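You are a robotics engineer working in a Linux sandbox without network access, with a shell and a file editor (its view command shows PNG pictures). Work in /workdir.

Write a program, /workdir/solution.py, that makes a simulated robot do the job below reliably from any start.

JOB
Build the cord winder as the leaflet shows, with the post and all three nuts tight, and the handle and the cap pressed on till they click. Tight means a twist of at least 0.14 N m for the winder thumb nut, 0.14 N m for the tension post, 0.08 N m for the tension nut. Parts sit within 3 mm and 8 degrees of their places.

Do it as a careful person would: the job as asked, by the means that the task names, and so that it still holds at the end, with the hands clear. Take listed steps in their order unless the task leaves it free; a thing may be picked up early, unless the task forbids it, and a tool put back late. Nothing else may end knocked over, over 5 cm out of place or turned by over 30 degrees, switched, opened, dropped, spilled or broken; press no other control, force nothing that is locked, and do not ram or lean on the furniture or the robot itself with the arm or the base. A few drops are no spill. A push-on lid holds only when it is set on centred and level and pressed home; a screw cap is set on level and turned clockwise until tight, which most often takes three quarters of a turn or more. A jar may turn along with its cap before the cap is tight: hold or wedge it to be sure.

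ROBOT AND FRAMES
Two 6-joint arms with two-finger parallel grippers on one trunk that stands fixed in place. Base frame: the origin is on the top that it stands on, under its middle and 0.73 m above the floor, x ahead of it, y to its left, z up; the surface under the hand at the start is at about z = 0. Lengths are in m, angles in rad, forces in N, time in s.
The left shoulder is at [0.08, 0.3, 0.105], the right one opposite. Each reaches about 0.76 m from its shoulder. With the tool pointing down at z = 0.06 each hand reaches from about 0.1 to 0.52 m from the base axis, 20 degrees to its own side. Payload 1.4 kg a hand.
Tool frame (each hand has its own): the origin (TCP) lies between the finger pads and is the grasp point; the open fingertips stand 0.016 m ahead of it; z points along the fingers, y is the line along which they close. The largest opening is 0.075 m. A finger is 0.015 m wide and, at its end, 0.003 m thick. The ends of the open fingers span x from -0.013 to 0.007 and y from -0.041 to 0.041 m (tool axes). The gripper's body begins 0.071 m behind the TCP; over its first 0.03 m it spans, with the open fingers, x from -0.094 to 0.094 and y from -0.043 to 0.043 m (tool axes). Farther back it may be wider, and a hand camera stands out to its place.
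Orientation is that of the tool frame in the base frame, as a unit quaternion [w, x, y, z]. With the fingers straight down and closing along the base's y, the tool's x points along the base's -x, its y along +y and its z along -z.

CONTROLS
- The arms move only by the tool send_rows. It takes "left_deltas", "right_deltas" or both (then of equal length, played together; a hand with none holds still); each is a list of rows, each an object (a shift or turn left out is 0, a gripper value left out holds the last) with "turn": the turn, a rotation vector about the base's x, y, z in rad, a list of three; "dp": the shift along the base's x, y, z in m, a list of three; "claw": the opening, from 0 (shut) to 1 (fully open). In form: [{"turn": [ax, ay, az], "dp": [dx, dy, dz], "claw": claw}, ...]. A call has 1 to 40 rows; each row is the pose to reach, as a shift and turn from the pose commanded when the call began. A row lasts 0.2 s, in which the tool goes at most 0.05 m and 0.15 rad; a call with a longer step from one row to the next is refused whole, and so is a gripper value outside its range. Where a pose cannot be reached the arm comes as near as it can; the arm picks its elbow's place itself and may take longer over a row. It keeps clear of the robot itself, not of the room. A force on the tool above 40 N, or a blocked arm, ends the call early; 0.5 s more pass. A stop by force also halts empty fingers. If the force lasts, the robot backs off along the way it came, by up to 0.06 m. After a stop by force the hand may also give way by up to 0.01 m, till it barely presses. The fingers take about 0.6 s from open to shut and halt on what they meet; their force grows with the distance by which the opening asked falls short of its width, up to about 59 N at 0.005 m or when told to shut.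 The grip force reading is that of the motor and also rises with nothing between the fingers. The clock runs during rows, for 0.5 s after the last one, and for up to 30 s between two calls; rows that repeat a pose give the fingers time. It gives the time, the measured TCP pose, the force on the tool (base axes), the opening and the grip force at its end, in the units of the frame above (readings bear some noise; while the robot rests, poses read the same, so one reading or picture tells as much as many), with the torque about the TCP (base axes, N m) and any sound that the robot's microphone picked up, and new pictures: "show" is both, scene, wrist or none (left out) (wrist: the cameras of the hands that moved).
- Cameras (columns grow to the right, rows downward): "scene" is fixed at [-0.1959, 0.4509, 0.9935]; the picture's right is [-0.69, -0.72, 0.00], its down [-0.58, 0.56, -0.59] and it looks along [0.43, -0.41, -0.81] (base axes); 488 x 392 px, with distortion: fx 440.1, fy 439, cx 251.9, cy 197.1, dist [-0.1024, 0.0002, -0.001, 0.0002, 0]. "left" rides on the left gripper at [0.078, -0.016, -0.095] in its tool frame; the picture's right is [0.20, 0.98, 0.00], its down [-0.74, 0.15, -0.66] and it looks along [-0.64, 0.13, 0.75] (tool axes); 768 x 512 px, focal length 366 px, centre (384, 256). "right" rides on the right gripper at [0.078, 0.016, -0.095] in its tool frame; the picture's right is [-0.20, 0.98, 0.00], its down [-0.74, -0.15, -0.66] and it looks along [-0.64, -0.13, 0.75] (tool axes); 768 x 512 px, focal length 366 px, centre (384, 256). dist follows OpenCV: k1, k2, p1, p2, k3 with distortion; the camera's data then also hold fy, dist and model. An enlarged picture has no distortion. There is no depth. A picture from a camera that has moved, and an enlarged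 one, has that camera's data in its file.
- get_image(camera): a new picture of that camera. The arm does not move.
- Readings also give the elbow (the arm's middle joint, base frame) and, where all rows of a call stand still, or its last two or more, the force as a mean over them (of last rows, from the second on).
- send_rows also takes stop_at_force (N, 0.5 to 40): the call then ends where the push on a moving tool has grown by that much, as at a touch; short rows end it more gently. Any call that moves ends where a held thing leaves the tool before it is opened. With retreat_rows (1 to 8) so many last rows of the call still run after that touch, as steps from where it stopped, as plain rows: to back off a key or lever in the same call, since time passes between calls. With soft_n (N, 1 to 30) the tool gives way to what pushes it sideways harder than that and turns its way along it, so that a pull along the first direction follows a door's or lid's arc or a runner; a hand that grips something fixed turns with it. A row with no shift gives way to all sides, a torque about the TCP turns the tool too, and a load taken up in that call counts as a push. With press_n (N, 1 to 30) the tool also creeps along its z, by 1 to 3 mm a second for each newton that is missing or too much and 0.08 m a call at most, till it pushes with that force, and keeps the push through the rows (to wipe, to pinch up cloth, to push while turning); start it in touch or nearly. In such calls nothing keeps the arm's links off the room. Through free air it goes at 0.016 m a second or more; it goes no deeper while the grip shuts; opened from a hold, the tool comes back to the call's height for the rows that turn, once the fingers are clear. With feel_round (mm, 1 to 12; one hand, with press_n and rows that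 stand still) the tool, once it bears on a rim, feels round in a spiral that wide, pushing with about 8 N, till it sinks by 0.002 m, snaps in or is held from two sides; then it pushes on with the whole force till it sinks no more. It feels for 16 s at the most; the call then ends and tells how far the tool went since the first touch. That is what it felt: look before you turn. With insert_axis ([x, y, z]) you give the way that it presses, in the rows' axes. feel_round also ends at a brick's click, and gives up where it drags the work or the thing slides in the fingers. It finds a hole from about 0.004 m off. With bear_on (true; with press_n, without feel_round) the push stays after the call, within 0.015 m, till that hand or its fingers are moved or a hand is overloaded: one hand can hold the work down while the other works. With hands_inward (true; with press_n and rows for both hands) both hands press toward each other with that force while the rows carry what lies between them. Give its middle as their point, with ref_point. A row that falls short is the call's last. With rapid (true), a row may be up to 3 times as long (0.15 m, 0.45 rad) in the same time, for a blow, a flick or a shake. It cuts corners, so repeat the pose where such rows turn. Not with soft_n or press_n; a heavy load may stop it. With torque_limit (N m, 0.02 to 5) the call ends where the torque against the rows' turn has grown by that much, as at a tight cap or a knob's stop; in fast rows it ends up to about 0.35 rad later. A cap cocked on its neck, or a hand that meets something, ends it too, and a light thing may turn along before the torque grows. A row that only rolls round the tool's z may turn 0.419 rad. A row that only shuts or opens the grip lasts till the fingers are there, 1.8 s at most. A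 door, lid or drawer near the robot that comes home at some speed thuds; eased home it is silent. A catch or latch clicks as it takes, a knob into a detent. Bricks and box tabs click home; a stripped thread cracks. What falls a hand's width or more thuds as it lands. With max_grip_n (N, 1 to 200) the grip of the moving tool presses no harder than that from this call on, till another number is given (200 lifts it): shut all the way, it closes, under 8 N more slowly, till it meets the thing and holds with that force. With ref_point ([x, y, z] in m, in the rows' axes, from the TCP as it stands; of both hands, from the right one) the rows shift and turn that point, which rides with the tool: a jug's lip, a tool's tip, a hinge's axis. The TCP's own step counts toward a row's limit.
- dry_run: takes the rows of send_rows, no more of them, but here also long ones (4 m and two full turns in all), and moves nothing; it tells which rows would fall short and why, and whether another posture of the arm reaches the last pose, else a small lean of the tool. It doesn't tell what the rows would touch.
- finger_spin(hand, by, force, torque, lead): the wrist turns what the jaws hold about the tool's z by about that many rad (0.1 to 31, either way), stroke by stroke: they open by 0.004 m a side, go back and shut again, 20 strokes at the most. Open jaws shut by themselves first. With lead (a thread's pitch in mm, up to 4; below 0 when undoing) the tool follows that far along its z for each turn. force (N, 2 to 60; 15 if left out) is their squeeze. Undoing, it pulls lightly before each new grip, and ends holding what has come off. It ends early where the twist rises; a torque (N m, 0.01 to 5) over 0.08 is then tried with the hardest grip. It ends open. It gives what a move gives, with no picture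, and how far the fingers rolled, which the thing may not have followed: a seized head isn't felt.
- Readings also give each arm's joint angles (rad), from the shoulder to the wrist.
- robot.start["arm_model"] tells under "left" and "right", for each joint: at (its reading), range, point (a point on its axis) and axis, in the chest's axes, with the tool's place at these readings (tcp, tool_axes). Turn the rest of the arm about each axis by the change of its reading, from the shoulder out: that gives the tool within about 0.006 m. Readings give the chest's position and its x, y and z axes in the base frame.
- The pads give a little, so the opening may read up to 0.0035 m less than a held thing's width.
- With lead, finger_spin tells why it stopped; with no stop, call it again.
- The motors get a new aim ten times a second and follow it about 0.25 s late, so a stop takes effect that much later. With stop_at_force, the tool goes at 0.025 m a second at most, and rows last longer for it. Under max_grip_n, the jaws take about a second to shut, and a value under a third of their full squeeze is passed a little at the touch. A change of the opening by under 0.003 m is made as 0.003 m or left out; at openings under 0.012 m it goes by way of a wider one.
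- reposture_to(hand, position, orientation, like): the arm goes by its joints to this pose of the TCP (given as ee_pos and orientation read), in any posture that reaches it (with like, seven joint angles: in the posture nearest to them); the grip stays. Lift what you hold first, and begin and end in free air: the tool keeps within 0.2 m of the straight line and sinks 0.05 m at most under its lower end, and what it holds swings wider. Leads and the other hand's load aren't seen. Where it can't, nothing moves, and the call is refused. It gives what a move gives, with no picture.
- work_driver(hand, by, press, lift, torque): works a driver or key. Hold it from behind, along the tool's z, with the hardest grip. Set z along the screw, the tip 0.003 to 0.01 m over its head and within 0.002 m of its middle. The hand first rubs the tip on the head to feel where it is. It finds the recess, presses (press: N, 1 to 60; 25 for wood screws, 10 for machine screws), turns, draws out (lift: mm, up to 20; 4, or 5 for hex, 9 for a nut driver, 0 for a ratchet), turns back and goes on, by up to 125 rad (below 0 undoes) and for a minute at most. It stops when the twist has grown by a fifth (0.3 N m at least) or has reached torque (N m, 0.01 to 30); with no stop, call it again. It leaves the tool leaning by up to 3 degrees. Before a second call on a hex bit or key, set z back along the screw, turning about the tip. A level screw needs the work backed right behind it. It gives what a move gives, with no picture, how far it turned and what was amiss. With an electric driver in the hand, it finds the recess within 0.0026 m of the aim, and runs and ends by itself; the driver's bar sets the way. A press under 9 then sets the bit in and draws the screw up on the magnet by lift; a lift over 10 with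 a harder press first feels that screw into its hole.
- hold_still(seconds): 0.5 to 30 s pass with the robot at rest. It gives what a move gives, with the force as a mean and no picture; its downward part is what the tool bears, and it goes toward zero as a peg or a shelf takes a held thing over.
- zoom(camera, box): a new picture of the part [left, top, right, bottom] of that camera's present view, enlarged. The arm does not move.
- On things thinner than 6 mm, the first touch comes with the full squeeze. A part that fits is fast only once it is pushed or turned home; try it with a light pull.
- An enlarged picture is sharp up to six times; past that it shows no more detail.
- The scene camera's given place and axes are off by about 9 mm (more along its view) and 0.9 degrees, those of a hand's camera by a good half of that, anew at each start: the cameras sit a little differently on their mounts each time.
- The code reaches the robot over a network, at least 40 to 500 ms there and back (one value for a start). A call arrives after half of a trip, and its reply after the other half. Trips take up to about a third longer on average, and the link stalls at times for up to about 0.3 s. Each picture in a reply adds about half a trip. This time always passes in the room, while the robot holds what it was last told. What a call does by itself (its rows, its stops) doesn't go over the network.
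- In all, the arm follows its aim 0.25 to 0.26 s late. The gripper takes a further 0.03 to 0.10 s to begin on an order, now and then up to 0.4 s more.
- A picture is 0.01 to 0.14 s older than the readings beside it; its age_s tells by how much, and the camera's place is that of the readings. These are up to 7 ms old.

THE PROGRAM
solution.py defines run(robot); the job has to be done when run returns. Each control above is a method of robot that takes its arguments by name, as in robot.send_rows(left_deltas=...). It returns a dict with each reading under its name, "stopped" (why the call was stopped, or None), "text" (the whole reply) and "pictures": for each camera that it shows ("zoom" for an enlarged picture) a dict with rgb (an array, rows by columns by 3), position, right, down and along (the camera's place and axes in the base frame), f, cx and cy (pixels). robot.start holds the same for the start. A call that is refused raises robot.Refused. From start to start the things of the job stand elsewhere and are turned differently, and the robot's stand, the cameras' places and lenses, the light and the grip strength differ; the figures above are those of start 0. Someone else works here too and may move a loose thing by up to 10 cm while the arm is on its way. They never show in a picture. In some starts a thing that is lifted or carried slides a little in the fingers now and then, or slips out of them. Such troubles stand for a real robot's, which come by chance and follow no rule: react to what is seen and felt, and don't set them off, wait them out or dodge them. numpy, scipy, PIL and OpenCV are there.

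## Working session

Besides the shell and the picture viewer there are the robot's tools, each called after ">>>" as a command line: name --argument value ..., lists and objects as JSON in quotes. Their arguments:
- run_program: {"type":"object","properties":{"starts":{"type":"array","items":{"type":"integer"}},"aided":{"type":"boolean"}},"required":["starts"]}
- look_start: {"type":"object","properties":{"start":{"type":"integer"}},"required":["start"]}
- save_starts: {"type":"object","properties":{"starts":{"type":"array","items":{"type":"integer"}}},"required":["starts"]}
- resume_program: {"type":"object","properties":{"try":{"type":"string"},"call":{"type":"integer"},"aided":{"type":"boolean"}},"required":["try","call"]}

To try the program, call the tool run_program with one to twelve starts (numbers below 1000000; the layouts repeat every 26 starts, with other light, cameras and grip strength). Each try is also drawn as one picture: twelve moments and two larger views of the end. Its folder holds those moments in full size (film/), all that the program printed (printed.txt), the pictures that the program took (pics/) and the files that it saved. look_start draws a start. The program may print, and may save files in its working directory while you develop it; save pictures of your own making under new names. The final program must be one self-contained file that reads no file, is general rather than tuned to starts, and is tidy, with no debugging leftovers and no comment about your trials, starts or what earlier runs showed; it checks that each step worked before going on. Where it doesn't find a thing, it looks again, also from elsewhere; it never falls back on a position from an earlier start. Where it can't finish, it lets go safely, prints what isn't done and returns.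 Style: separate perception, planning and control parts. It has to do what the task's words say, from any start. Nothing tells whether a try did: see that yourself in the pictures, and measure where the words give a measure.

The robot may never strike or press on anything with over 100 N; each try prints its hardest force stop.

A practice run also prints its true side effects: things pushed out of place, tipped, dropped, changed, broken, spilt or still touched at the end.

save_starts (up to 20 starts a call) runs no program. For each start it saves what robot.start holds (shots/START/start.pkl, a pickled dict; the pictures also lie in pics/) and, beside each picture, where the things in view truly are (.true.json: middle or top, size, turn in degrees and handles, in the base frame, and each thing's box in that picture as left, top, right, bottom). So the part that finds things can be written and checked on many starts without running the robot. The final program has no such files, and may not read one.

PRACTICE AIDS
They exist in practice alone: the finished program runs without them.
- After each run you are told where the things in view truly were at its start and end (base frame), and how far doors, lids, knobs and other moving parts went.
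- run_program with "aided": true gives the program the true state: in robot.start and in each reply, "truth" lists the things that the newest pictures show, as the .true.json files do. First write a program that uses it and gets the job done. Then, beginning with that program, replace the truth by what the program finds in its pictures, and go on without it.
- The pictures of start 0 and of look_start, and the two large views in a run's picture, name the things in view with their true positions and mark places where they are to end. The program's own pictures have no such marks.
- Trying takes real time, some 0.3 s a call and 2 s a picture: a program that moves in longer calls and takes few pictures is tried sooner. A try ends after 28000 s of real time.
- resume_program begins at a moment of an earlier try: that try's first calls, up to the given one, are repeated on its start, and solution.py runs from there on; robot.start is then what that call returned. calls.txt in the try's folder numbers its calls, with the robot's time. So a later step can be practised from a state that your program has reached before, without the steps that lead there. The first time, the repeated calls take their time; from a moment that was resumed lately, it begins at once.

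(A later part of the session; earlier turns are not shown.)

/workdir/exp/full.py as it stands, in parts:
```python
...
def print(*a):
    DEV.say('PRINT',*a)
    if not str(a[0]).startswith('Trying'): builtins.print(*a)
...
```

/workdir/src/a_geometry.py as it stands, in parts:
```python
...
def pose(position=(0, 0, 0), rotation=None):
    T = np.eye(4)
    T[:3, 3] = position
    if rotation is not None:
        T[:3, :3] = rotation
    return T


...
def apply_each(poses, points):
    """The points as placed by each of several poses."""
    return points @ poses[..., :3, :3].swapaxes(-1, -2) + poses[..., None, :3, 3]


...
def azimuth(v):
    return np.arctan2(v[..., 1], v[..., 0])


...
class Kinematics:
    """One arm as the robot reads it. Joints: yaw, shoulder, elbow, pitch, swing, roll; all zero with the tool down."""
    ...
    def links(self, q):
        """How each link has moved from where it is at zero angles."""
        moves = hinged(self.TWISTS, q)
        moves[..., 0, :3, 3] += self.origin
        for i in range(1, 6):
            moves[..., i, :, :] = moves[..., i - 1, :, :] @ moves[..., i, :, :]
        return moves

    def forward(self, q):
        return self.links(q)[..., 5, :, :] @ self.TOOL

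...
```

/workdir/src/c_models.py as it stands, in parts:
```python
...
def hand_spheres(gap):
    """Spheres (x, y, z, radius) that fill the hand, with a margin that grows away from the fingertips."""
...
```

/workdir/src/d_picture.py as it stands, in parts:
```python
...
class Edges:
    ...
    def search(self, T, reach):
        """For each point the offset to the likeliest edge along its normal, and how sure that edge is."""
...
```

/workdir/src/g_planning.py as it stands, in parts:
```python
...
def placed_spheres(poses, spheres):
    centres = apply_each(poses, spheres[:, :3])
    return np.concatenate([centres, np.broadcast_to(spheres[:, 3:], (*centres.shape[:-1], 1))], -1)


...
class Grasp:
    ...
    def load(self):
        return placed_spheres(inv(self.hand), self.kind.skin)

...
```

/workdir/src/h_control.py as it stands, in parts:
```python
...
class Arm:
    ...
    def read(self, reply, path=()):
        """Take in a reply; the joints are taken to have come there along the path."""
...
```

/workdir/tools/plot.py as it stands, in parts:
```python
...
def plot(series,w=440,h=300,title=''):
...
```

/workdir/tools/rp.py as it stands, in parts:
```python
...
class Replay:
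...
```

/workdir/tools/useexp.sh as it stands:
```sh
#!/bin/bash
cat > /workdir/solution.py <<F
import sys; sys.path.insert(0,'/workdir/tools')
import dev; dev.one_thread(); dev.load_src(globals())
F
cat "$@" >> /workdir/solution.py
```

>>> run_program --starts '[0,1]' --aided true

```text
start 0: the program ran to its end; ended at 208 s after 597 calls; force stops 0; side effects: none; picture: runs/015_start0/film.png
truly, at the start (base frame, m): crank wheel middle [0.36, 0.375, 0.031], turned 93.0 degrees; idler gear middle [0.113, 0.041, 0.01], turned -129.0 degrees; reel pinion middle [0.378, -0.035, 0.035], turned 163.0 degrees; drive flange middle [0.37, -0.268, 0.006], turned -70.0 degrees; tension disc middle [0.254, -0.345, 0.02], turned -90.0 degrees; tension disc middle [0.254, -0.41, 0.023], turned -90.0 degrees; cord guide middle [0.37, -0.472, 0.041], turned -90.0 degrees; idler cap middle [0.297, 0.078, 0.006], turned -105.0 degrees; crank handle middle [0.137, 0.191, 0.009], turned -176.0 degrees; winder thumb nut middle [0.432, -0.392, 0.007], turned 179.0 degrees; tension post middle [0.192, -0.563, 0.009], turned -130.0 degrees; tension nut middle [0.19, -0.183, 0.007], turned 134.0 degrees; winder parts board middle [0.295, -0.398, 0.013], turned -90.0 degrees; cord winder leaflet middle [0.541, -0.149, 0.133], turned -86.0 degrees; cord cone middle [0.6, -0.43, 0.083], turned -90.0 degrees; cord cone middle [0.59, -0.545, 0.083], turned -90.0 degrees
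truly, at the end (base frame, m): crank wheel middle [0.36, 0.375, 0.031], turned 93.0 degrees; idler gear middle [0.113, 0.041, 0.01], turned -129.0 degrees; reel pinion middle [0.378, -0.035, 0.035], turned 163.0 degrees; drive flange middle [0.37, -0.268, 0.006], turned -70.0 degrees; reel core middle [0.147, -0.445, 0.022], turned 95.0 degrees; top flange middle [0.295, -0.6, 0.006], turned 131.0 degrees; tension disc middle [0.254, -0.345, 0.02], turned -90.0 degrees; tension disc middle [0.254, -0.41, 0.023], turned -90.0 degrees; tension spring middle [0.181, -0.513, 0.007], turned 142.0 degrees; cord guide middle [0.37, -0.472, 0.041], turned -90.0 degrees; winder thumb nut middle [0.236, -0.456, 0.019], turned -66.0 degrees; idler cap middle [0.297, 0.078, 0.006], turned -105.0 degrees; winder thumb nut middle [0.432, -0.392, 0.007], turned 179.0 degrees; tension post middle [0.192, -0.563, 0.009], turned -130.0 degrees; tension nut middle [0.19, -0.183, 0.007], turned 134.0 degrees; winder parts board middle [0.295, -0.398, 0.013], turned -90.0 degrees
every row is in reach
every row is in reach
every row is in reach
left hand would fall short: row 20 (row 20: the arm would meet the robot's body; short by 0.008 m and 0.105 rad; no clear posture reaches the last pose from here; it does with the tool turned by [-0.017, 0.262, -0.035] rad about the base axes)
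595

start 1: the program ran to its end; ended at 144 s after 788 calls; force stops 0; side effects: none; picture: runs/015_start1/film.png
truly, at the start (base frame, m): crank wheel middle [0.102, -0.07, 0.031], turned 89.0 degrees; idler gear middle [0.333, 0.093, 0.01], turned 161.0 degrees; reel pinion middle [0.206, -0.173, 0.035], turned -104.0 degrees; drive flange middle [0.312, 0.058, 0.013], turned -89.0 degrees; top flange middle [0.346, -0.311, 0.006], turned 0.0 degrees; tension disc middle [0.494, -0.276, 0.02], turned -45.0 degrees; tension disc middle [0.54, -0.322, 0.023], turned -45.0 degrees; tension spring middle [0.564, -0.107, 0.007], turned 134.0 degrees; cord guide middle [0.666, -0.284, 0.041], turned -45.0 degrees; winder thumb nut middle [0.442, -0.408, 0.007], turned 175.0 degrees; idler cap middle [0.155, 0.051, 0.006], turned -141.0 degrees; crank handle middle [0.188, 0.127, 0.009], turned -146.0 degrees; winder thumb nut middle [0.247, -0.227, 0.007], turned 170.0 degrees; tension post middle [0.695, -0.231, 0.009], turned -49.0 degrees; tension nut middle [0.679, -0.129, 0.007], turned -86.0 degrees; winder parts board middle [0.56, -0.285, 0.013], turned -45.0 degrees
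truly, at the end (base frame, m): crank wheel middle [0.102, -0.07, 0.031], turned 89.0 degrees; idler gear middle [0.333, 0.093, 0.01], turned 161.0 degrees; reel pinion middle [0.206, -0.173, 0.035], turned -104.0 degrees; drive flange middle [0.312, 0.058, 0.013], turned -89.0 degrees; reel core middle [0.57, -0.46, 0.022], turned -1.0 degrees; top flange middle [0.346, -0.311, 0.006], turned 0.0 degrees; tension disc middle [0.494, -0.276, 0.02], turned -45.0 degrees; tension disc middle [0.54, -0.322, 0.023], turned -45.0 degrees; cord guide middle [0.666, -0.284, 0.041], turned -45.0 degrees; winder thumb nut middle [0.442, -0.408, 0.007], turned 175.0 degrees; idler cap middle [0.155, 0.051, 0.006], turned -141.0 degrees; crank handle middle [0.188, 0.127, 0.009], turned -146.0 degrees; winder thumb nut middle [0.247, -0.227, 0.007], turned 170.0 degrees; tension post middle [0.695, -0.231, 0.009], turned -49.0 degrees; tension nut middle [0.679, -0.129, 0.007], turned -86.0 degrees; cord winder leaflet middle [0.53, 0.126, 0.133], turned -45.0 degrees
left hand would fall short: row 16, 17, 18, 19, 20 (row 16: the arm would meet the robot's body; short by 0.01 m and 0.0 rad; no clear posture reaches the last pose from here)
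left hand would fall short: row 21, 22, 23, 24, 25 (row 21: the arm would meet the robot's body; short by 0.003 m and 0.0 rad; no clear posture reaches the last pose from here; it does with the tool turned by [0.017, 0.524, -0.052] rad about the base axes)
left hand would fall short: row 19, 20 (row 19: the arm would meet the robot's body; short by 0.009 m and 0.07 rad; no clear posture reaches the last pose from here)
left hand would fall short: row 21, 22, 23, 24, 25, 26 (row 21: the arm would meet the robot's body; short by 0.004 m and 0.035 rad; no clear posture reaches the last pose from here)
786
```

```bash
cd /workdir; tools/useexp.sh exp/full.py; cat > tools/self0.py <<'E'
exec(open('/workdir/tools/rp.py').read())
import re,collections
R=Replay('014_start0'); KR=Kinematics('right',R.start)
free,hit,C=[],[],collections.Counter()
for s in (0,1):
    for side,qs,txt in pickle.load(open('/workdir/runs/015_start%d/dry.pkl'%s,'rb')):
        qs=qs*(1 if side=='right' else np.array([-1,1,1,1,-1,-1]))
        m=re.search(r'\(row (\d+): ([^;]*);',txt); C[m.group(2) if m else txt[:40]]+=1
        if txt.startswith('every'): free+=[np.r_[q,side=='left'] for q in qs]
        elif m:
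            k=int(m.group(1))
            if 'body' in m.group(2):
                d=re.search(r'short by ([\d.]+) m and ([\d.]+)',txt)
                hit.append(np.r_[qs[k-1],side=='left',float(d.group(1)),float(d.group(2))])
            if len(qs)==20: free+=[np.r_[q,side=='left'] for q in qs[:max(k-2,0)]]
free,hit=np.array(free),np.array(hit)
edge=hit[(hit[:,7]<=0.004)&(hit[:,8]<0.04)]
if __name__=='__main__':
    print(C,len(free),len(hit),len(edge))
    import matplotlib
E
python3 tools/self0.py 2>&1 | tail -3; ls runs/014_start3/film | head -20; cat tools/plot.py | head -30
```

```text
  File "/workdir/tools/self0.py", line 20, in <module>
    import matplotlib
ModuleNotFoundError: No module named 'matplotlib'
00_0s.png
01_32s.png
02_51s.png
03_79s.png
04_109s.png
05_148s.png
06_183s.png
07_233s.png
08_279s.png
09_352s.png
10_413s.png
11_496s.png
import cv2,numpy as np,os
def plot(series,w=440,h=300,title=''):
    im=np.full((h,w,3),255,np.uint8); A=np.vstack([np.c_[x,y] for x,y,*_ in series]); lo,hi=A.min(0),A.max(0); hi=hi+1e-9
    f=lambda x,y:(int(30+(x-lo[0])/(hi[0]-lo[0])*(w-40)),int(h-20-(y-lo[1])/(hi[1]-lo[1])*(h-40)))
    cv2.line(im,f(lo[0],0),f(hi[0],0),(200,200,200)); cv2.line(im,f(0,lo[1]),f(0,hi[1]),(200,200,200))
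    for k,(x,y,*o) in enumerate(series):
        c=[(200,0,0),(0,0,220),(0,150,0),(0,0,0),(200,0,200)][k%5]; P=[f(a,b) for a,b in zip(x,y)]
        for p in P: cv2.circle(im,p,2,c,-1)
        if not o:
            for a,b in zip(P,P[1:]): cv2.line(im,a,b,c)
    cv2.putText(im,f'{title} x[{lo[0]:.3g},{hi[0]:.3g}] y[{lo[1]:.3g},{hi[1]:.3g}]',(3,12),0,.42,(0,0,0)); return im
```

View /workdir/runs/014_start3/film/11_496s.png

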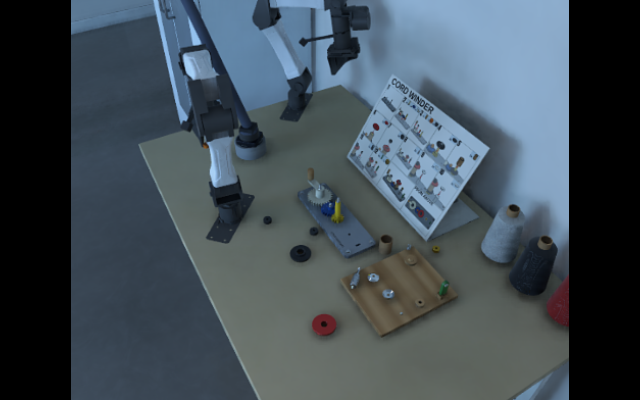

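```bash
cd /workdir; sed -i '/import matplotlib/d' tools/self0.py; cat > /tmp/a.py <<'E'
exec(open('/workdir/tools/self0.py').read())
exec(open('/workdir/tools/plot.py').read())
L=KR.links(edge[:,:6]); T=KR.forward(edge[:,:6])
near=np.abs(edge[:,0])<0.45
palm=apply_each(T,np.array([[-0.044,0,-0.08]]))[:,0]; wrist=apply_each(L[:,2],np.array([[0.265,0,0.324]]))[:,0]
tcp=T[:,:3,3]
Tf=KR.forward(free[:,:6]); pf=apply_each(Tf,np.array([[-0.044,0,-0.08]]))[:,0]
r=lambda p:np.linalg.norm((p-KR.origin)[:,:2],axis=1)
left=edge[:,6]>0
ims=[plot([(r(pf)[::5],pf[::5,2],0),(r(palm)[near],palm[near,2],0)],title='palm r,z'),plot([(r(Tf[:,:3,3])[::5],Tf[::5,2,3],0),(r(tcp)[near],tcp[near,2],0)],title='tcp r,z'),
plot([(pf[::5,0],pf[::5,1],0),(palm[~near&left,0],palm[~near&left,1],0),(palm[~near&~left,0],palm[~near&~left,1],0)],title='palm xy')]
cv2.imwrite('v/self1.png',np.hstack(ims))
E
python3 /tmp/a.py
```

```text
Counter({"the arm would meet the robot's body": 870, 'every row is in reach': 449, 'the arm would meet the other arm': 38, 'joint 4 at its end (1 is at the shoulder)': 12, 'joint 6 at its end (1 is at the shoulder)': 12}) 15940 870 373
```

View /workdir/v/self1.png

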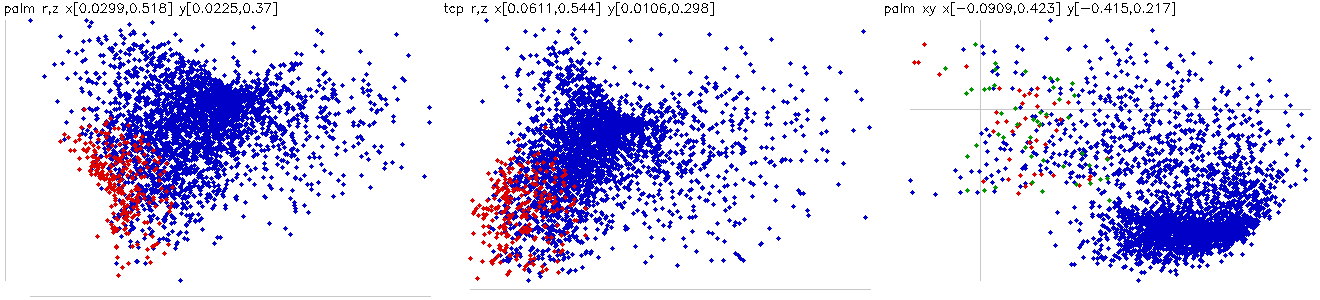

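```bash
cd /workdir; cat > tools/self1.py <<'E'
exec(open('/workdir/tools/self0.py').read().replace("__main__","x"))
from scipy.optimize import least_squares
near=np.abs(edge[:,0])<0.45
Te=KR.forward(edge[near,:6]); Tf=KR.forward(free[:,:6]); Tf=Tf[np.linalg.norm((Tf[:,:3,3]-KR.origin)[:,:2],axis=1)<0.22][::2]
def dist(T,p):
    S=p[2:].reshape(-1,4); c=apply_each(T,S[:,:3])-KR.origin*[1,1,0]
    rr=np.maximum(np.linalg.norm(c[...,:2],axis=-1)-p[1],0)
    return (np.hypot(rr,np.maximum(c[...,2]-p[0],0))-S[:,3])
res=lambda p:np.r_[dist(Te,p).min(1)+0.003,np.minimum(dist(Tf,p).min(1),0)*0.5,0.02*p[1]]
rng=np.random.default_rng(0)
for N in (3,5,7):
    best=None
    for t in range(6):
        S=np.c_[rng.uniform(-0.1,0.1,N),rng.uniform(-0.05,0.05,N),rng.uniform(-0.15,0.02,N),np.full(N,0.07)]
        f=least_squares(res,np.r_[0.1,0.0,S.ravel()],max_nfev=60)
        if best is None or f.cost<best.cost: best=f
    d=dist(Te,best.x); print(N,'rms %.1f max %.1f'%(d.min(1).std()*1e3,d.min(1).max()*1e3),best.x[:2]*1e3); print(np.c_[best.x[2:].reshape(-1,4)*1e3,np.bincount(d.argmin(1),minlength=N)])
E
python3 tools/self1.py
```

```text
3 rms 9.0 max 15.5 [ 91.4 -31.9]
[[-34.5  -0.  -52.  165.5 161. ]
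 [ 82.1  24.  -95.6 112.7  89. ]
 [104.3 -25.7 -45.   70.1  24. ]]
5 rms 0.5 max 0.3 [177.5 125.3]
[[ -39.5   -2.4  -90.5    2.7   27. ]
 [-122.2  -18.   -91.2    2.7   17. ]
 [  15.8    4.8  -29.9    1.5   75. ]
 [ -54.     1.5  -19.9    2.5   43. ]
 [  57.9    6.8  -91.7    1.7  112. ]]
7 rms 8.5 max 17.7 [106.2   5.4]
[[-70.9 -78.9 -31.4  31.2   0. ]
 [ 12.5 -75.  -68.7  27.    0. ]
 [ 87.3  21.  -99.   71.8  68. ]
 [-35.9  -1.2 -59.1 127.3 129. ]
 [ 17.6  29.5 -19.5  75.7  56. ]
 [-24.   43.5 -55.   63.7   0. ]
 [103.8 -27.8 -37.5  29.6  21. ]]
```

```bash
cd /workdir; cat > tools/self1.py <<'E'
exec(open('/workdir/tools/self0.py').read().replace("__main__","x"))
from scipy.optimize import least_squares
near=np.abs(edge[:,0])<0.45
Te=KR.forward(edge[near,:6]); Tf=KR.forward(free[:,:6]); Tf=Tf[np.linalg.norm((Tf[:,:3,3]-KR.origin)[:,:2],axis=1)<0.22][::3]
def dist(T,p):
    S=p[2:].reshape(-1,4); c=apply_each(T,S[:,:3])-KR.origin*[1,1,0]
    a,b=np.linalg.norm(c[...,:2],axis=-1)-abs(p[1]),c[...,2]-p[0]
    return np.hypot(np.maximum(a,0),np.maximum(b,0))+np.minimum(np.maximum(a,b),0)-S[:,3]
res=lambda p:np.r_[dist(Te,p).min(1)+0.003,np.minimum(dist(Tf,p).min(1),0)*0.5]
rng=np.random.default_rng(0)
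p=np.r_[0.1,0.03,-0.035,0,-0.05,0.12,0.08,0.02,-0.095,0.06]
for N in range(3,10):
    best=None
    for t in range(8):
        d=dist(Te,p).min(1); i=rng.choice(np.argsort(-d)[:25]); 
        c=np.array([rng.uniform(-0.1,0.1),rng.uniform(-0.07,0.07),rng.uniform(-0.15,0.02)])
        r=dist(Te[i:i+1],np.r_[p[:2],c,0]).item()+0.003
        f=least_squares(res,np.r_[p,c,min(r,np.sort(dist(Te,np.r_[p[:2],c,0])[:,0])[15])],max_nfev=40)
        if best is None or f.cost<best.cost: best=f
    p=best.x; d=dist(Te,p); print(N,'rms %.1f max %.1f'%(d.min(1).std()*1e3,d.min(1).max()*1e3),p[:2]*1e3)
    if N in(4,6,9): print(np.c_[p[2:].reshape(-1,4)*1e3,np.bincount(d.argmin(1),minlength=N)])
E
python3 tools/self1.py
```

```text
3 rms 9.5 max 23.6 [107.8  -0. ]
4 rms 9.5 max 23.6 [107.8   0. ]
[[-27.3   2.6 -39.4 124.1  95. ]
 [ 75.9  15.3 -93.5  84.8 106. ]
 [-38.4  -1.4 -66.4 132.   66. ]
 [ 30.1  26.4 -83.9  81.3   7. ]]
5 rms 9.0 max 24.8 [107.  -0.]
6 rms 9.1 max 25.2 [106.8  -0. ]
[[ -29.1    2.4  -37.   123.4   87. ]
 [  77.8   18.6  -96.6   84.    93. ]
 [ -38.8   -1.5  -70.   132.9   70. ]
 [  29.2   24.4  -84.1   79.1    0. ]
 [  90.8  -11.3  -20.4   29.8   19. ]
 [  62.6   -2.  -109.    82.4    5. ]]
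7 rms 9.1 max 25.2 [106.8   0. ]
8 rms 9.0 max 25.7 [104.2   0. ]
9 rms 6.7 max 26.2 [107.9  11.9]
[[  -0.3  -39.3  -27.    68.1   53. ]
 [  88.1   20.9  -94.6   63.9   68. ]
 [ -46.1   -2.1  -74.7  121.3   61. ]
 [  -1.    45.3  -51.5   70.4   21. ]
 [ 108.4  -22.4  -23.3   16.9   18. ]
 [ 112.9  -46.6  -56.6   12.5    9. ]
 [  55.3    8.2   33.    17.1   22. ]
 [ -24.8   35.7 -154.8   80.     1. ]
 [  68.2   71.6    2.6   18.7   21. ]]
```

```bash
cd /workdir; cat > /tmp/a.py <<'E'
exec(open('/workdir/tools/self1.py').read().split('rng=')[0])
exec(open('/workdir/tools/plot.py').read())
p=np.r_[107.8,0,-27.3,2.6,-39.4,124.1,75.9,15.3,-93.5,84.8,-38.4,-1.4,-66.4,132]*1e-3
d=dist(Te,p); e=edge[near]; r=d.min(1)*1e3; k=d.argmin(1)
c=apply_each(Te,p[2:].reshape(-1,4)[:,:3])[np.arange(len(k)),k]-KR.origin
fs={'az':azimuth(c),'z':c[:,2],'q1':e[:,1],'q5':e[:,5],'q4':e[:,4],'lean':e[:,1:4].sum(1)}
ims=[plot([(f[k==j],r[k==j],0) for j in range(3)],title=n) for n,f in fs.items()]
cv2.imwrite('v/self2.png',np.vstack([np.hstack(ims[:3]),np.hstack(ims[3:])]))
E
python3 /tmp/a.py
```

```text
(no output)
```

View /workdir/v/self2.png

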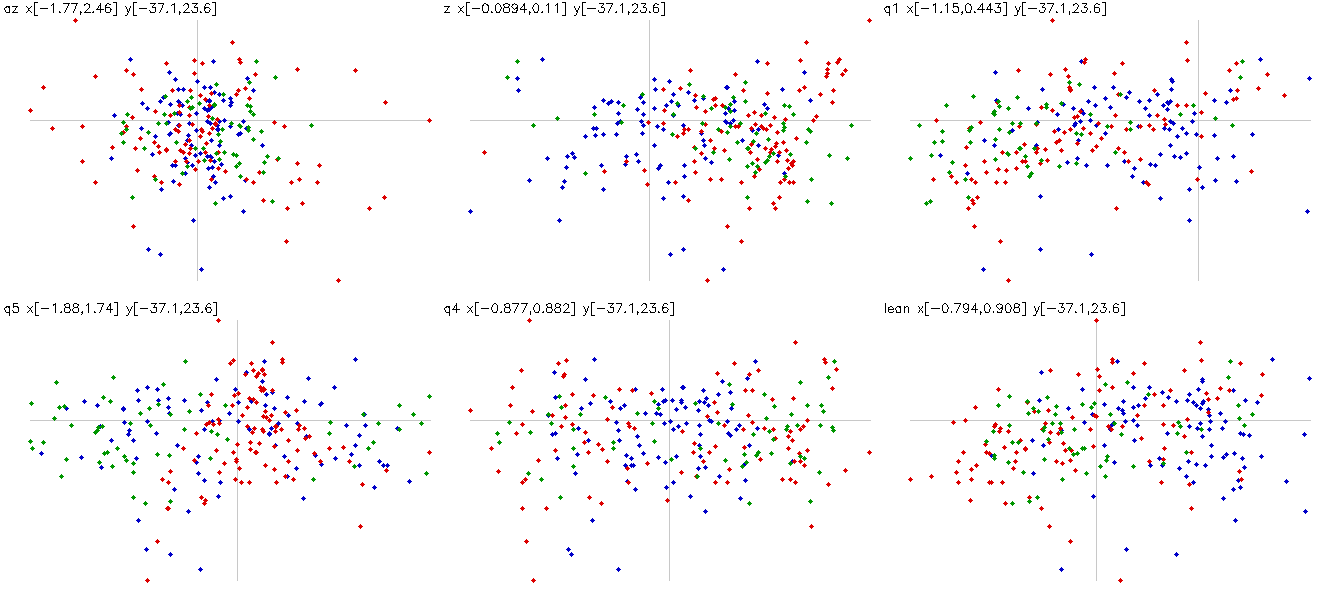

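```bash
cd /workdir; cat > /tmp/a.py <<'E'
exec(open('/workdir/tools/self1.py').read().split('rng=')[0])
e=edge[near]
for gap in (0.0,0.075):
    H=hand_spheres(gap)
    mk=lambda x:np.r_[x[:2],(H+[0,0,0,x[2]]).ravel()]
    f=least_squares(lambda x:dist(Te,mk(x)).min(1),[0.12,0.04,0.02]); r=f.fun*1e3
    print(gap,f.x*1e3,r.std(),r.max(),r[e[:,6]>0].std(),r[e[:,6]==0].std())
# capsules on the hand, point/segment on the base
def segd(T,p):
    C=p[2:].reshape(-1,7); t=np.linspace(0,1,9)[:,None]
    S=np.vstack([np.c_[c[:3]*(1-t)+c[3:6]*t,np.full(9,c[6])] for c in C])
    return dist(T,np.r_[p[:2],S.ravel()]).reshape(len(T),-1,9).min(2)
for name,sel in (('left',e[:,6]>0),('right',e[:,6]==0),('both',e[:,6]>-1)):
    p=np.r_[100,20, -44,0,-170,-44,0,-70,90, -44,-60,-70,-44,60,-70,70, -30,45,-50,0,40,10,50, -30,-45,-50,0,-40,10,50, 0,0,-100,80,16,-95,70]*1e-3
    f=least_squares(lambda x:np.r_[segd(Te[sel],x).min(1)+0.003,np.minimum(segd(Tf,x).min(1),0)*0.5,0.02*(x-p)],p,max_nfev=80); d=segd(Te[sel],f.x); r=d.min(1)*1e3
    print(name,r.std(),r.max(),f.x[:2]*1e3); print(np.c_[f.x[2:].reshape(-1,7)*1e3,np.bincount(d.argmin(1),minlength=5)])
E
python3 /tmp/a.py
```

```text
0.0 [84.7  0.  77.4] 14.672034331913306 37.61104298099085 15.638073850374354 13.689408527211238
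0.075 [94.9  0.  61.5] 12.212844521098603 41.33075973330606 13.002129359728643 11.385836969982067
left 8.425600142739091 16.600920995538587 [107.8   0. ]
[[ -44.    -0.  -170.   -44.    -0.   -70.    90.     0. ]
 [ -34.1  -19.8  -74.4  -30.3   17.5  -53.7  116.6   45. ]
 [ -32.1   42.5  -49.1   27.3   38.   -28.7   70.5   15. ]
 [ -22.4  -40.5  -57.3   -0.9  -34.1  -22.7   81.6   25. ]
 [  -0.7   14.7 -113.    76.2   17.7  -88.5   82.3   46. ]]
right 8.933243579177054 18.329636723643823 [106.1  -0. ]
[[ -44.    -0.  -170.   -44.    -0.   -70.    90.     0. ]
 [ -43.    -3.9  -77.5  -40.8    2.2  -78.5  131.5   31. ]
 [ -29.9   51.8  -48.6   11.4   31.5    1.3   72.8   13. ]
 [ -11.3  -30.2  -67.7   -7.3  -19.4   -6.2   91.1   34. ]
 [   4.5  -14.6 -109.5   79.2   11.5  -97.1   85.4   65. ]]
both 9.239079395945108 19.227038664343958 [100.9  -0. ]
[[ -44.    -0.  -170.   -44.    -0.   -70.    90.     0. ]
 [ -40.2   -3.6  -83.2  -38.3   -2.2  -70.6  134.4   68. ]
 [ -23.8   14.5   24.4   10.3   36.8  -32.6   86.1   51. ]
 [  -2.4  -30.8 -131.9   -8.8  -16.9  -16.4   95.8   58. ]
 [ -20.9  -35.8 -163.6   77.7   12.   -93.6   86.7   97. ]]
```

```bash
cd /workdir; cat > /tmp/a.py <<'E'
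exec(open('/workdir/tools/self1.py').read().split('rng=')[0])
e=edge[near]; fr=free[(np.linalg.norm((KR.forward(free[:,:6])[:,:3,3]-KR.origin)[:,:2],axis=1)<0.22)&(np.abs(free[:,0])<0.45)][::3]
def rel(q,link):
    T=KR.forward(q[:,:6]); return inv(pose(KR.origin))@T if link<0 else inv(KR.links(q[:,:6])[:,link])@T
def D(T,p):
    a,b=p[:3],p[3:6]; S=p[6:].reshape(-1,4); c=apply_each(T,S[:,:3])-a; t=np.clip(c@(b-a)/((b-a)@(b-a)),0,1)
    return np.linalg.norm(c-t[...,None]*(b-a),axis=-1)-S[:,3]
for link in (-1,0,1):
    A,B=rel(e,link),rel(fr,link)
    for p0 in ([0,0,-60,20,0,0],[20,-30,0,20,30,0],[20,0,0,20,0,100]):
        p=np.r_[p0,-27.3,2.6,-39.4,124.1,75.9,15.3,-93.5,84.8,-38.4,-1.4,-66.4,132,0,40,0,70,0,-40,0,70]*1e-3
        f=least_squares(lambda x:np.r_[D(A,x).min(1)+0.003,np.minimum(D(B,x).min(1),0)*0.5,0.01*(x-p)],p,max_nfev=80); d=D(A,f.x); r=d.min(1)*1e3
        print(link,'%.1f %.1f'%(r.std(),r.max()),f.x[:6]*1e3)
        if r.std()<5: print(np.c_[f.x[6:].reshape(-1,4)*1e3,np.bincount(d.argmin(1),minlength=5)])
E
python3 /tmp/a.py
```

```text
-1 8.2 21.1 [ -8.1  29.5 -44.8   6.3 -14.4   1.5]
-1 8.3 22.4 [  6.1 -14.5   0.9  -5.3  22.2 -39.4]
-1 7.9 23.7 [ 19.8  -5.2  -7.1  -4.7 -16.8  15.4]
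0 7.9 25.7 [  5.5  20.1 -41.3  10.5 -12.7   5.8]
0 8.5 27.5 [ 17.  -12.2   9.9  20.    3.2 -19.9]
0 5.8 30.5 [190.6   5.8 -24.   51.8   0.6 169.6]
1 3.0 10.9 [  88.     8.8 -105.1  186.7   -3.    85.1]
[[ -39.6    3.1 -145.1   11.    56. ]
 [ -13.6    3.8 -156.8   12.4   87. ]
 [ -39.3   -4.9 -167.7    8.8   81. ]
 [ -32.     1.5 -121.3    6.6   12. ]
 [ -31.6  -11.9 -127.7    8.2   38. ]]
1 1.4 5.4 [  9.6 -77.9 255.3   8.1  99.7 254.4]
[[ -42.3    0.1 -218.5  255.8   56. ]
 [   0.9    1.1 -253.5  214.7   42. ]
 [ -42.2    0.2 -239.7  257.8  176. ]
 [   0.    40.     0.    70.     0. ]
 [ -26.1  -20.1 -175.9  197.1    0. ]]
1 5.0 18.9 [103.8   1.2  16.6  93.7   2.4 109.3]
[[ -37.8    1.3  -86.3   48.5   56. ]
 [  33.4   13.1 -133.9   33.   127. ]
 [ -42.8   -1.4 -121.5   56.2   72. ]
 [ -20.2   18.7  -45.1   22.     5. ]
 [ -21.2  -19.9  -51.2   23.2   14. ]]
```

```bash
cd /workdir; cat > /tmp/a.py <<'E'
exec(open('/workdir/tools/self1.py').read().split('rng=')[0])
np.set_printoptions(precision=2)
S=np.array([[-27,0,-40,124],[76,15,-94,85],[-38,0,-66,132]])*1e-3
def g(q):
    c=apply_each(KR.forward(q),S[:,:3]); d=c-KR.origin; d[...,2]=np.maximum(d[...,2],0)
    return (np.linalg.norm(d,axis=-1)-S[:,3]).min(-1)*1e3,(np.linalg.norm(c[...,:2],axis=-1)-S[:,3]).min(-1)*1e3
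M=np.array([-1,1,1,1,-1,-1])
ev=np.array([M*[2.14,-.04,.67,-.18,.53,.12],[-1.05,-.53,.71,-.12,.03,-.33],M*[-.64,-.28,.77,-.48,-.01,-.34],[.29,-.43,.7,-.11,.3,.09],M*[-1.14,-.2,.77,-.45,.03,-.35],[.61,-.49,1.02,-.61,.09,.75],M*[-2.2,-.16,.1,-.13,.03,1.95],M*[-2.35,.07,-.48,-.4,.18,1.36],M*[-2.1,-.27,.41,-.34,-.05,-.48]])
print(*g(ev),sep='\n')
e=edge[~near]; a,b=g(e[:,:6]); A=R.arm(100,'right')
def polegap(q):
    L=KR.links(q); sp=np.concatenate([placed_spheres(L[:,i],grp) for i,grp in ARM_SPHERES.items()]+[placed_spheres(KR.forward(q),hand_spheres(0.075))],1)
    d=np.linalg.norm(sp[...,:2],axis=-1)-sp[...,3]-0.03; return d.min(1)*1e3,sp[np.arange(len(q)),d.argmin(1)]
pg,w=polegap(e[:,:6]); sel=a>22
print(len(e),sel.sum(),'shoulder-type',a[~sel].mean(),a[~sel].std()); print('ball',b[sel].mean(),b[sel].std(),np.sort(b[sel])[-6:]); print('real',pg[sel].mean(),pg[sel].std(),np.sort(pg[sel]))
print(np.c_[pg,w*1e3,e[:,0]][sel][np.argsort(-pg[sel])[:10]])
pf,_=polegap(free[free[:,0]>0.8][:,:6]); print(np.sort(pf)[:40])
E
python3 /tmp/a.py
```

```text
[ 24.92  -4.84   3.95   3.09   5.49  -2.54 170.56 337.07  82.67]
[269.21 229.08 150.48 158.18  64.9  144.4    0.76  58.03 -14.11]
99 71 shoulder-type -2.7372018427527216 11.947289534027933
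ball -44.42132337809648 35.37887101741775 [11.07 18.35 19.7  40.18 47.75 75.66]
real -30.55178867658584 28.91185233477393 [-70.21 -61.48 -61.48 -59.5  -59.12 -56.65 -55.8  -55.8  -54.42 -53.59 -52.47 -52.33 -49.9  -49.9  -47.89 -47.86 -45.04 -44.89 -44.54 -44.49 -44.36 -44.09 -43.79 -43.65 -43.1  -43.01 -42.6  -42.32
 -42.31 -41.63 -41.52 -40.3  -38.88 -38.26 -37.88 -37.24 -36.96 -35.37 -35.33 -35.33 -35.14 -34.51 -34.25 -33.82 -33.5  -33.13 -32.98 -32.83 -31.46 -31.46 -27.56 -26.51 -25.59 -24.78 -20.94 -18.82
 -18.43 -13.92 -12.91 -11.89 -11.05  -9.76  -4.47  -3.29   1.71   1.93   2.47  41.41  46.68  86.06  88.89]
[[ 88.89 123.45 -96.81 241.85  38.     1.27]
 [ 86.06  99.29 -72.7  121.93   7.     0.99]
 [ 46.68  65.39 -62.82  84.63  14.     1.16]
 [ 41.41  42.39 -74.14 100.67  14.     1.3 ]
 [  2.47  17.73  29.09  81.96   1.59   1.3 ]
 [  1.93  17.12  28.83  72.58   1.59   1.44]
 [  1.71  36.3   13.43  84.42   7.     1.37]
 [ -3.29  39.55  -9.62 141.73  14.     1.25]
 [ -4.47  30.73 -36.26 189.08  22.     1.34]
 [ -9.76  24.66 -23.75 108.23  14.     1.4 ]]
[-73.49 -71.39 -60.01 -59.06 -58.95 -56.6  -56.18 -55.4  -54.63 -53.19 -53.   -51.49 -50.23 -48.04 -47.42 -46.   -45.17 -45.14 -43.81 -43.8  -42.66 -42.61 -41.52 -41.22 -41.18 -41.16 -41.12 -40.99
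 -40.93 -40.77 -40.44 -40.17 -39.99 -39.91 -39.24 -37.85 -37.75 -37.26 -36.8  -36.62]
```

```bash
cd /workdir; F='riddle\| search \|stroke\|twist \|board sup\|colour'; grep -v "$F" runs/014_start6/log.txt | awk '$1>=245' | cut -c1-170 | uniq -f1; echo;  grep -v "$F" runs/014_start0/log.txt | awk '$1>=505 && $1<=660' | cut -c1-170 | uniq -f1
```

```text
 245   touch below 1.6 0.18 [-1.6 -0.9  7. ]
 252   gone crank handle [160.7 -23.3  11.6]
 256  inspect crank handle right [398.6 -38.2  13.4]  none
 259  inspect crank handle right [398.6 -38.2  13.4] 15/z11/0.31/1.00 none
 262  inspect crank handle right [398.6 -38.2  13.4]  none
 268 PRINT Trying again, as no camera can be brought near enough
 310 PRINT Not done: crank handle, idler cap, thumb nut on the crank wheel, drive flange, reel core, top flange, thumb nut on the reel, tension post, lower tension disc, 

 507   gate 5.5 try 0 droop -0.5 [0.4 0.3 7.4] [0.4 0.2 5.6] [-0.2  0.3  9.8] true z 41 (est 41.2) tilt 0 yaw -3
 511   gate 5.5 try 1 droop 0.3 [-0.4 -0.   8.1] [-1.4 -0.2  4.2] [0.  0.7 7.8] true z 40 (est 39.7) tilt 9 yaw -17
 518   gate 5.5 try 2 droop 1.0 [-0.4 -0.2  8.5] [0.5 0.2 5.8] [0.2 0.6 6.8] true z 41 (est 41.3) tilt 2 yaw 7
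 522   gate 5.5 try 3 droop -0.0 [-0.  -0.2  6.9] [-0.3  0.   5.9] [1.8 0.2 7.7] true z 41 (est 41.4) tilt 1 yaw -29
 526   gate 5.5 try 4 droop 1.2 [ 0.2 -0.   7.7] [-0.5 -0.6  5.8] [1.  0.4 6.6] true z 41 (est 41.3) tilt 2 yaw 19
 531   gate 5.5 try 5 droop 0.1 [-0.3  0.3  8.6] [-0.6 -0.1  5.7] [0.6 1.3 8.7] true z 41 (est 41.2) tilt 1 yaw -41
 538   gate 5.5 try 6 droop 0.7 [-0.8 -0.7  7. ] [-0.1 -0.3  5.7] [0.  0.3 6.8] true z 41 (est 41.2) tilt 2 yaw 31
 544   gate 5.5 try 7 droop 0.3 [-0.3  0.4  7.3] [-0.8  0.2  5.5] [1.4 1.2 8.8] true z 41 (est 41.0) tilt 1 yaw -53
 549   gate 5.5 try 8 droop 0.3 [-0.2 -0.4  8.4] [-0.4 -0.5  5.7] [ 1.2 -0.2  7.7] true z 41 (est 41.3) tilt 2 yaw 43
 554   gate 5.5 try 9 droop -0.3 [-0.2 -0.2  8.1] [-0.4  0.6  5.4] [0.6 0.1 8. ] true z 41 (est 40.9) tilt 2 yaw -65
 554 PRINT Trying again, as the drive flange does not go down
 562  check sup 0.57 vis 0.83 [ 0.2  0.2  5.8  0.1  1.2 18.6]
 565  check sup 0.57 vis 0.81 [ 0.2  1.2  4.7 -0.1 -0.4 45.9]
 568  check sup 0.57 vis 0.84 [ 0.1  0.3  5.8  0.   0.  51.7]
 573   closed gap 26.6 of 28.2 [-0.55  0.33 -0.04] [ 0.5 -0.3  2.3]
 576   gate 5.5 try 0 droop 1.6 [-0.1  0.4  8.5] [-0.8 -0.3  5.4] [1.3 0.8 7.7] true z 41 (est 41.1) tilt 0 yaw -68
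 581   gate 5.5 try 1 droop 2.0 [-0.4 -0.3  8.3] [-0.4 -0.2  5.7] [ 0.2 -0.6  6. ] true z 41 (est 41.5) tilt 0 yaw -80
 586   gate 5.5 try 2 droop 0.8 [-0.2  0.1  7.8] [-0.9 -0.2  5.7] [ 1.2 -0.2  6.4] true z 41 (est 41.5) tilt 0 yaw -56
 593   gate 5.5 try 3 droop 1.6 [-0.9 -0.5  9.2] [-0.6 -0.6  5.5] [ 0.4 -1.2  8.6] true z 41 (est 41.3) tilt 0 yaw -92
 598   gate 5.5 try 4 droop 0.4 [-0.1 -0.1  9.1] [0.2 0.1 5.4] [1.5 0.5 8.3] true z 41 (est 41.2) tilt 0 yaw -44
 598 PRINT Trying again, as the right arm cannot reach that far
 606  check sup 0.57 vis 0.83 [ 1.1 -0.6  4.5  0.2  1.2 30.4]
 609  check sup 0.57 vis 0.81 [ 0.4  1.2  4.6  0.  -0.6 30.3]
 612  check sup 0.58 vis 0.84 [ 0.1  0.2  6.   0.   0.  20.7]
 618   closed gap 26.4 of 28.2 [1.1 0.5 0.2] [-0.6 -0.9  2.3]
 621   gate 5.5 try 0 droop 1.5 [ 0.2 -0.2  9.2] [0.8 0.3 5.6] [-0.6 -1.6  8.8] true z 41 (est 41.4) tilt 0 yaw -44
 625   gate 5.5 try 1 droop 1.3 [ 0.3 -0.   9.4] [-0.5 -0.7  5.8] [ 0.8 -0.2  7.6] true z 41 (est 41.5) tilt 0 yaw -56
 628   gate 5.5 try 2 droop 0.7 [0.  0.1 8.2] [-1.3 -0.1  5.8] [0.7 0.6 7.1] true z 41 (est 41.5) tilt 0 yaw -32
 635   gate 5.5 try 3 droop 1.9 [-0.6 -0.3  8.9] [-0.9 -0.1  5.9] [-0.1  0.   6.3] true z 41 (est 41.6) tilt 0 yaw -68
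 640   gate 5.5 try 4 droop 1.1 [0.  0.1 8.8] [-0.6  0.1  5.7] [ 1.2 -0.5  7.3] true z 41 (est 41.5) tilt 0 yaw -20
 640 PRINT Trying again, as the right arm cannot reach that far
 648  check sup 0.56 vis 0.81 [ 0.8 -0.9 -0.1  0.   1.5 13.2]
 648 STEP reel core t 1397 cpu 158
 650   gone reel core [ 145.3 -446.6   21.9]
 651   reject reel core [ 152.3 -374.6   21.6] tilt 0 sup 0.77 vis 1.00 [0.3 1.  0. ] rest
 651   reject crank handle [ 145.1 -373.8   10.5] tilt 88 sup 0.37 vis 1.00 [0.1 1.  0.1] rest
 651   reject reel core [ 144.6 -374.9   24.4] tilt 23 sup 0.67 vis 1.00 [0.26 0.85 0.  ] lean
 652   found reel core [ 141.7 -650.2   27. ] tilt 27 sup 0.50 vis 1.00 [0.75 0.65 0.23] lean
 654   gone reel core [ 141.7 -650.2   27. ]
 660   found reel core [ 152.3 -374.7   21.7] tilt 0 sup 0.86 vis 1.00 [0.54 0.99 0.  ] rest
```

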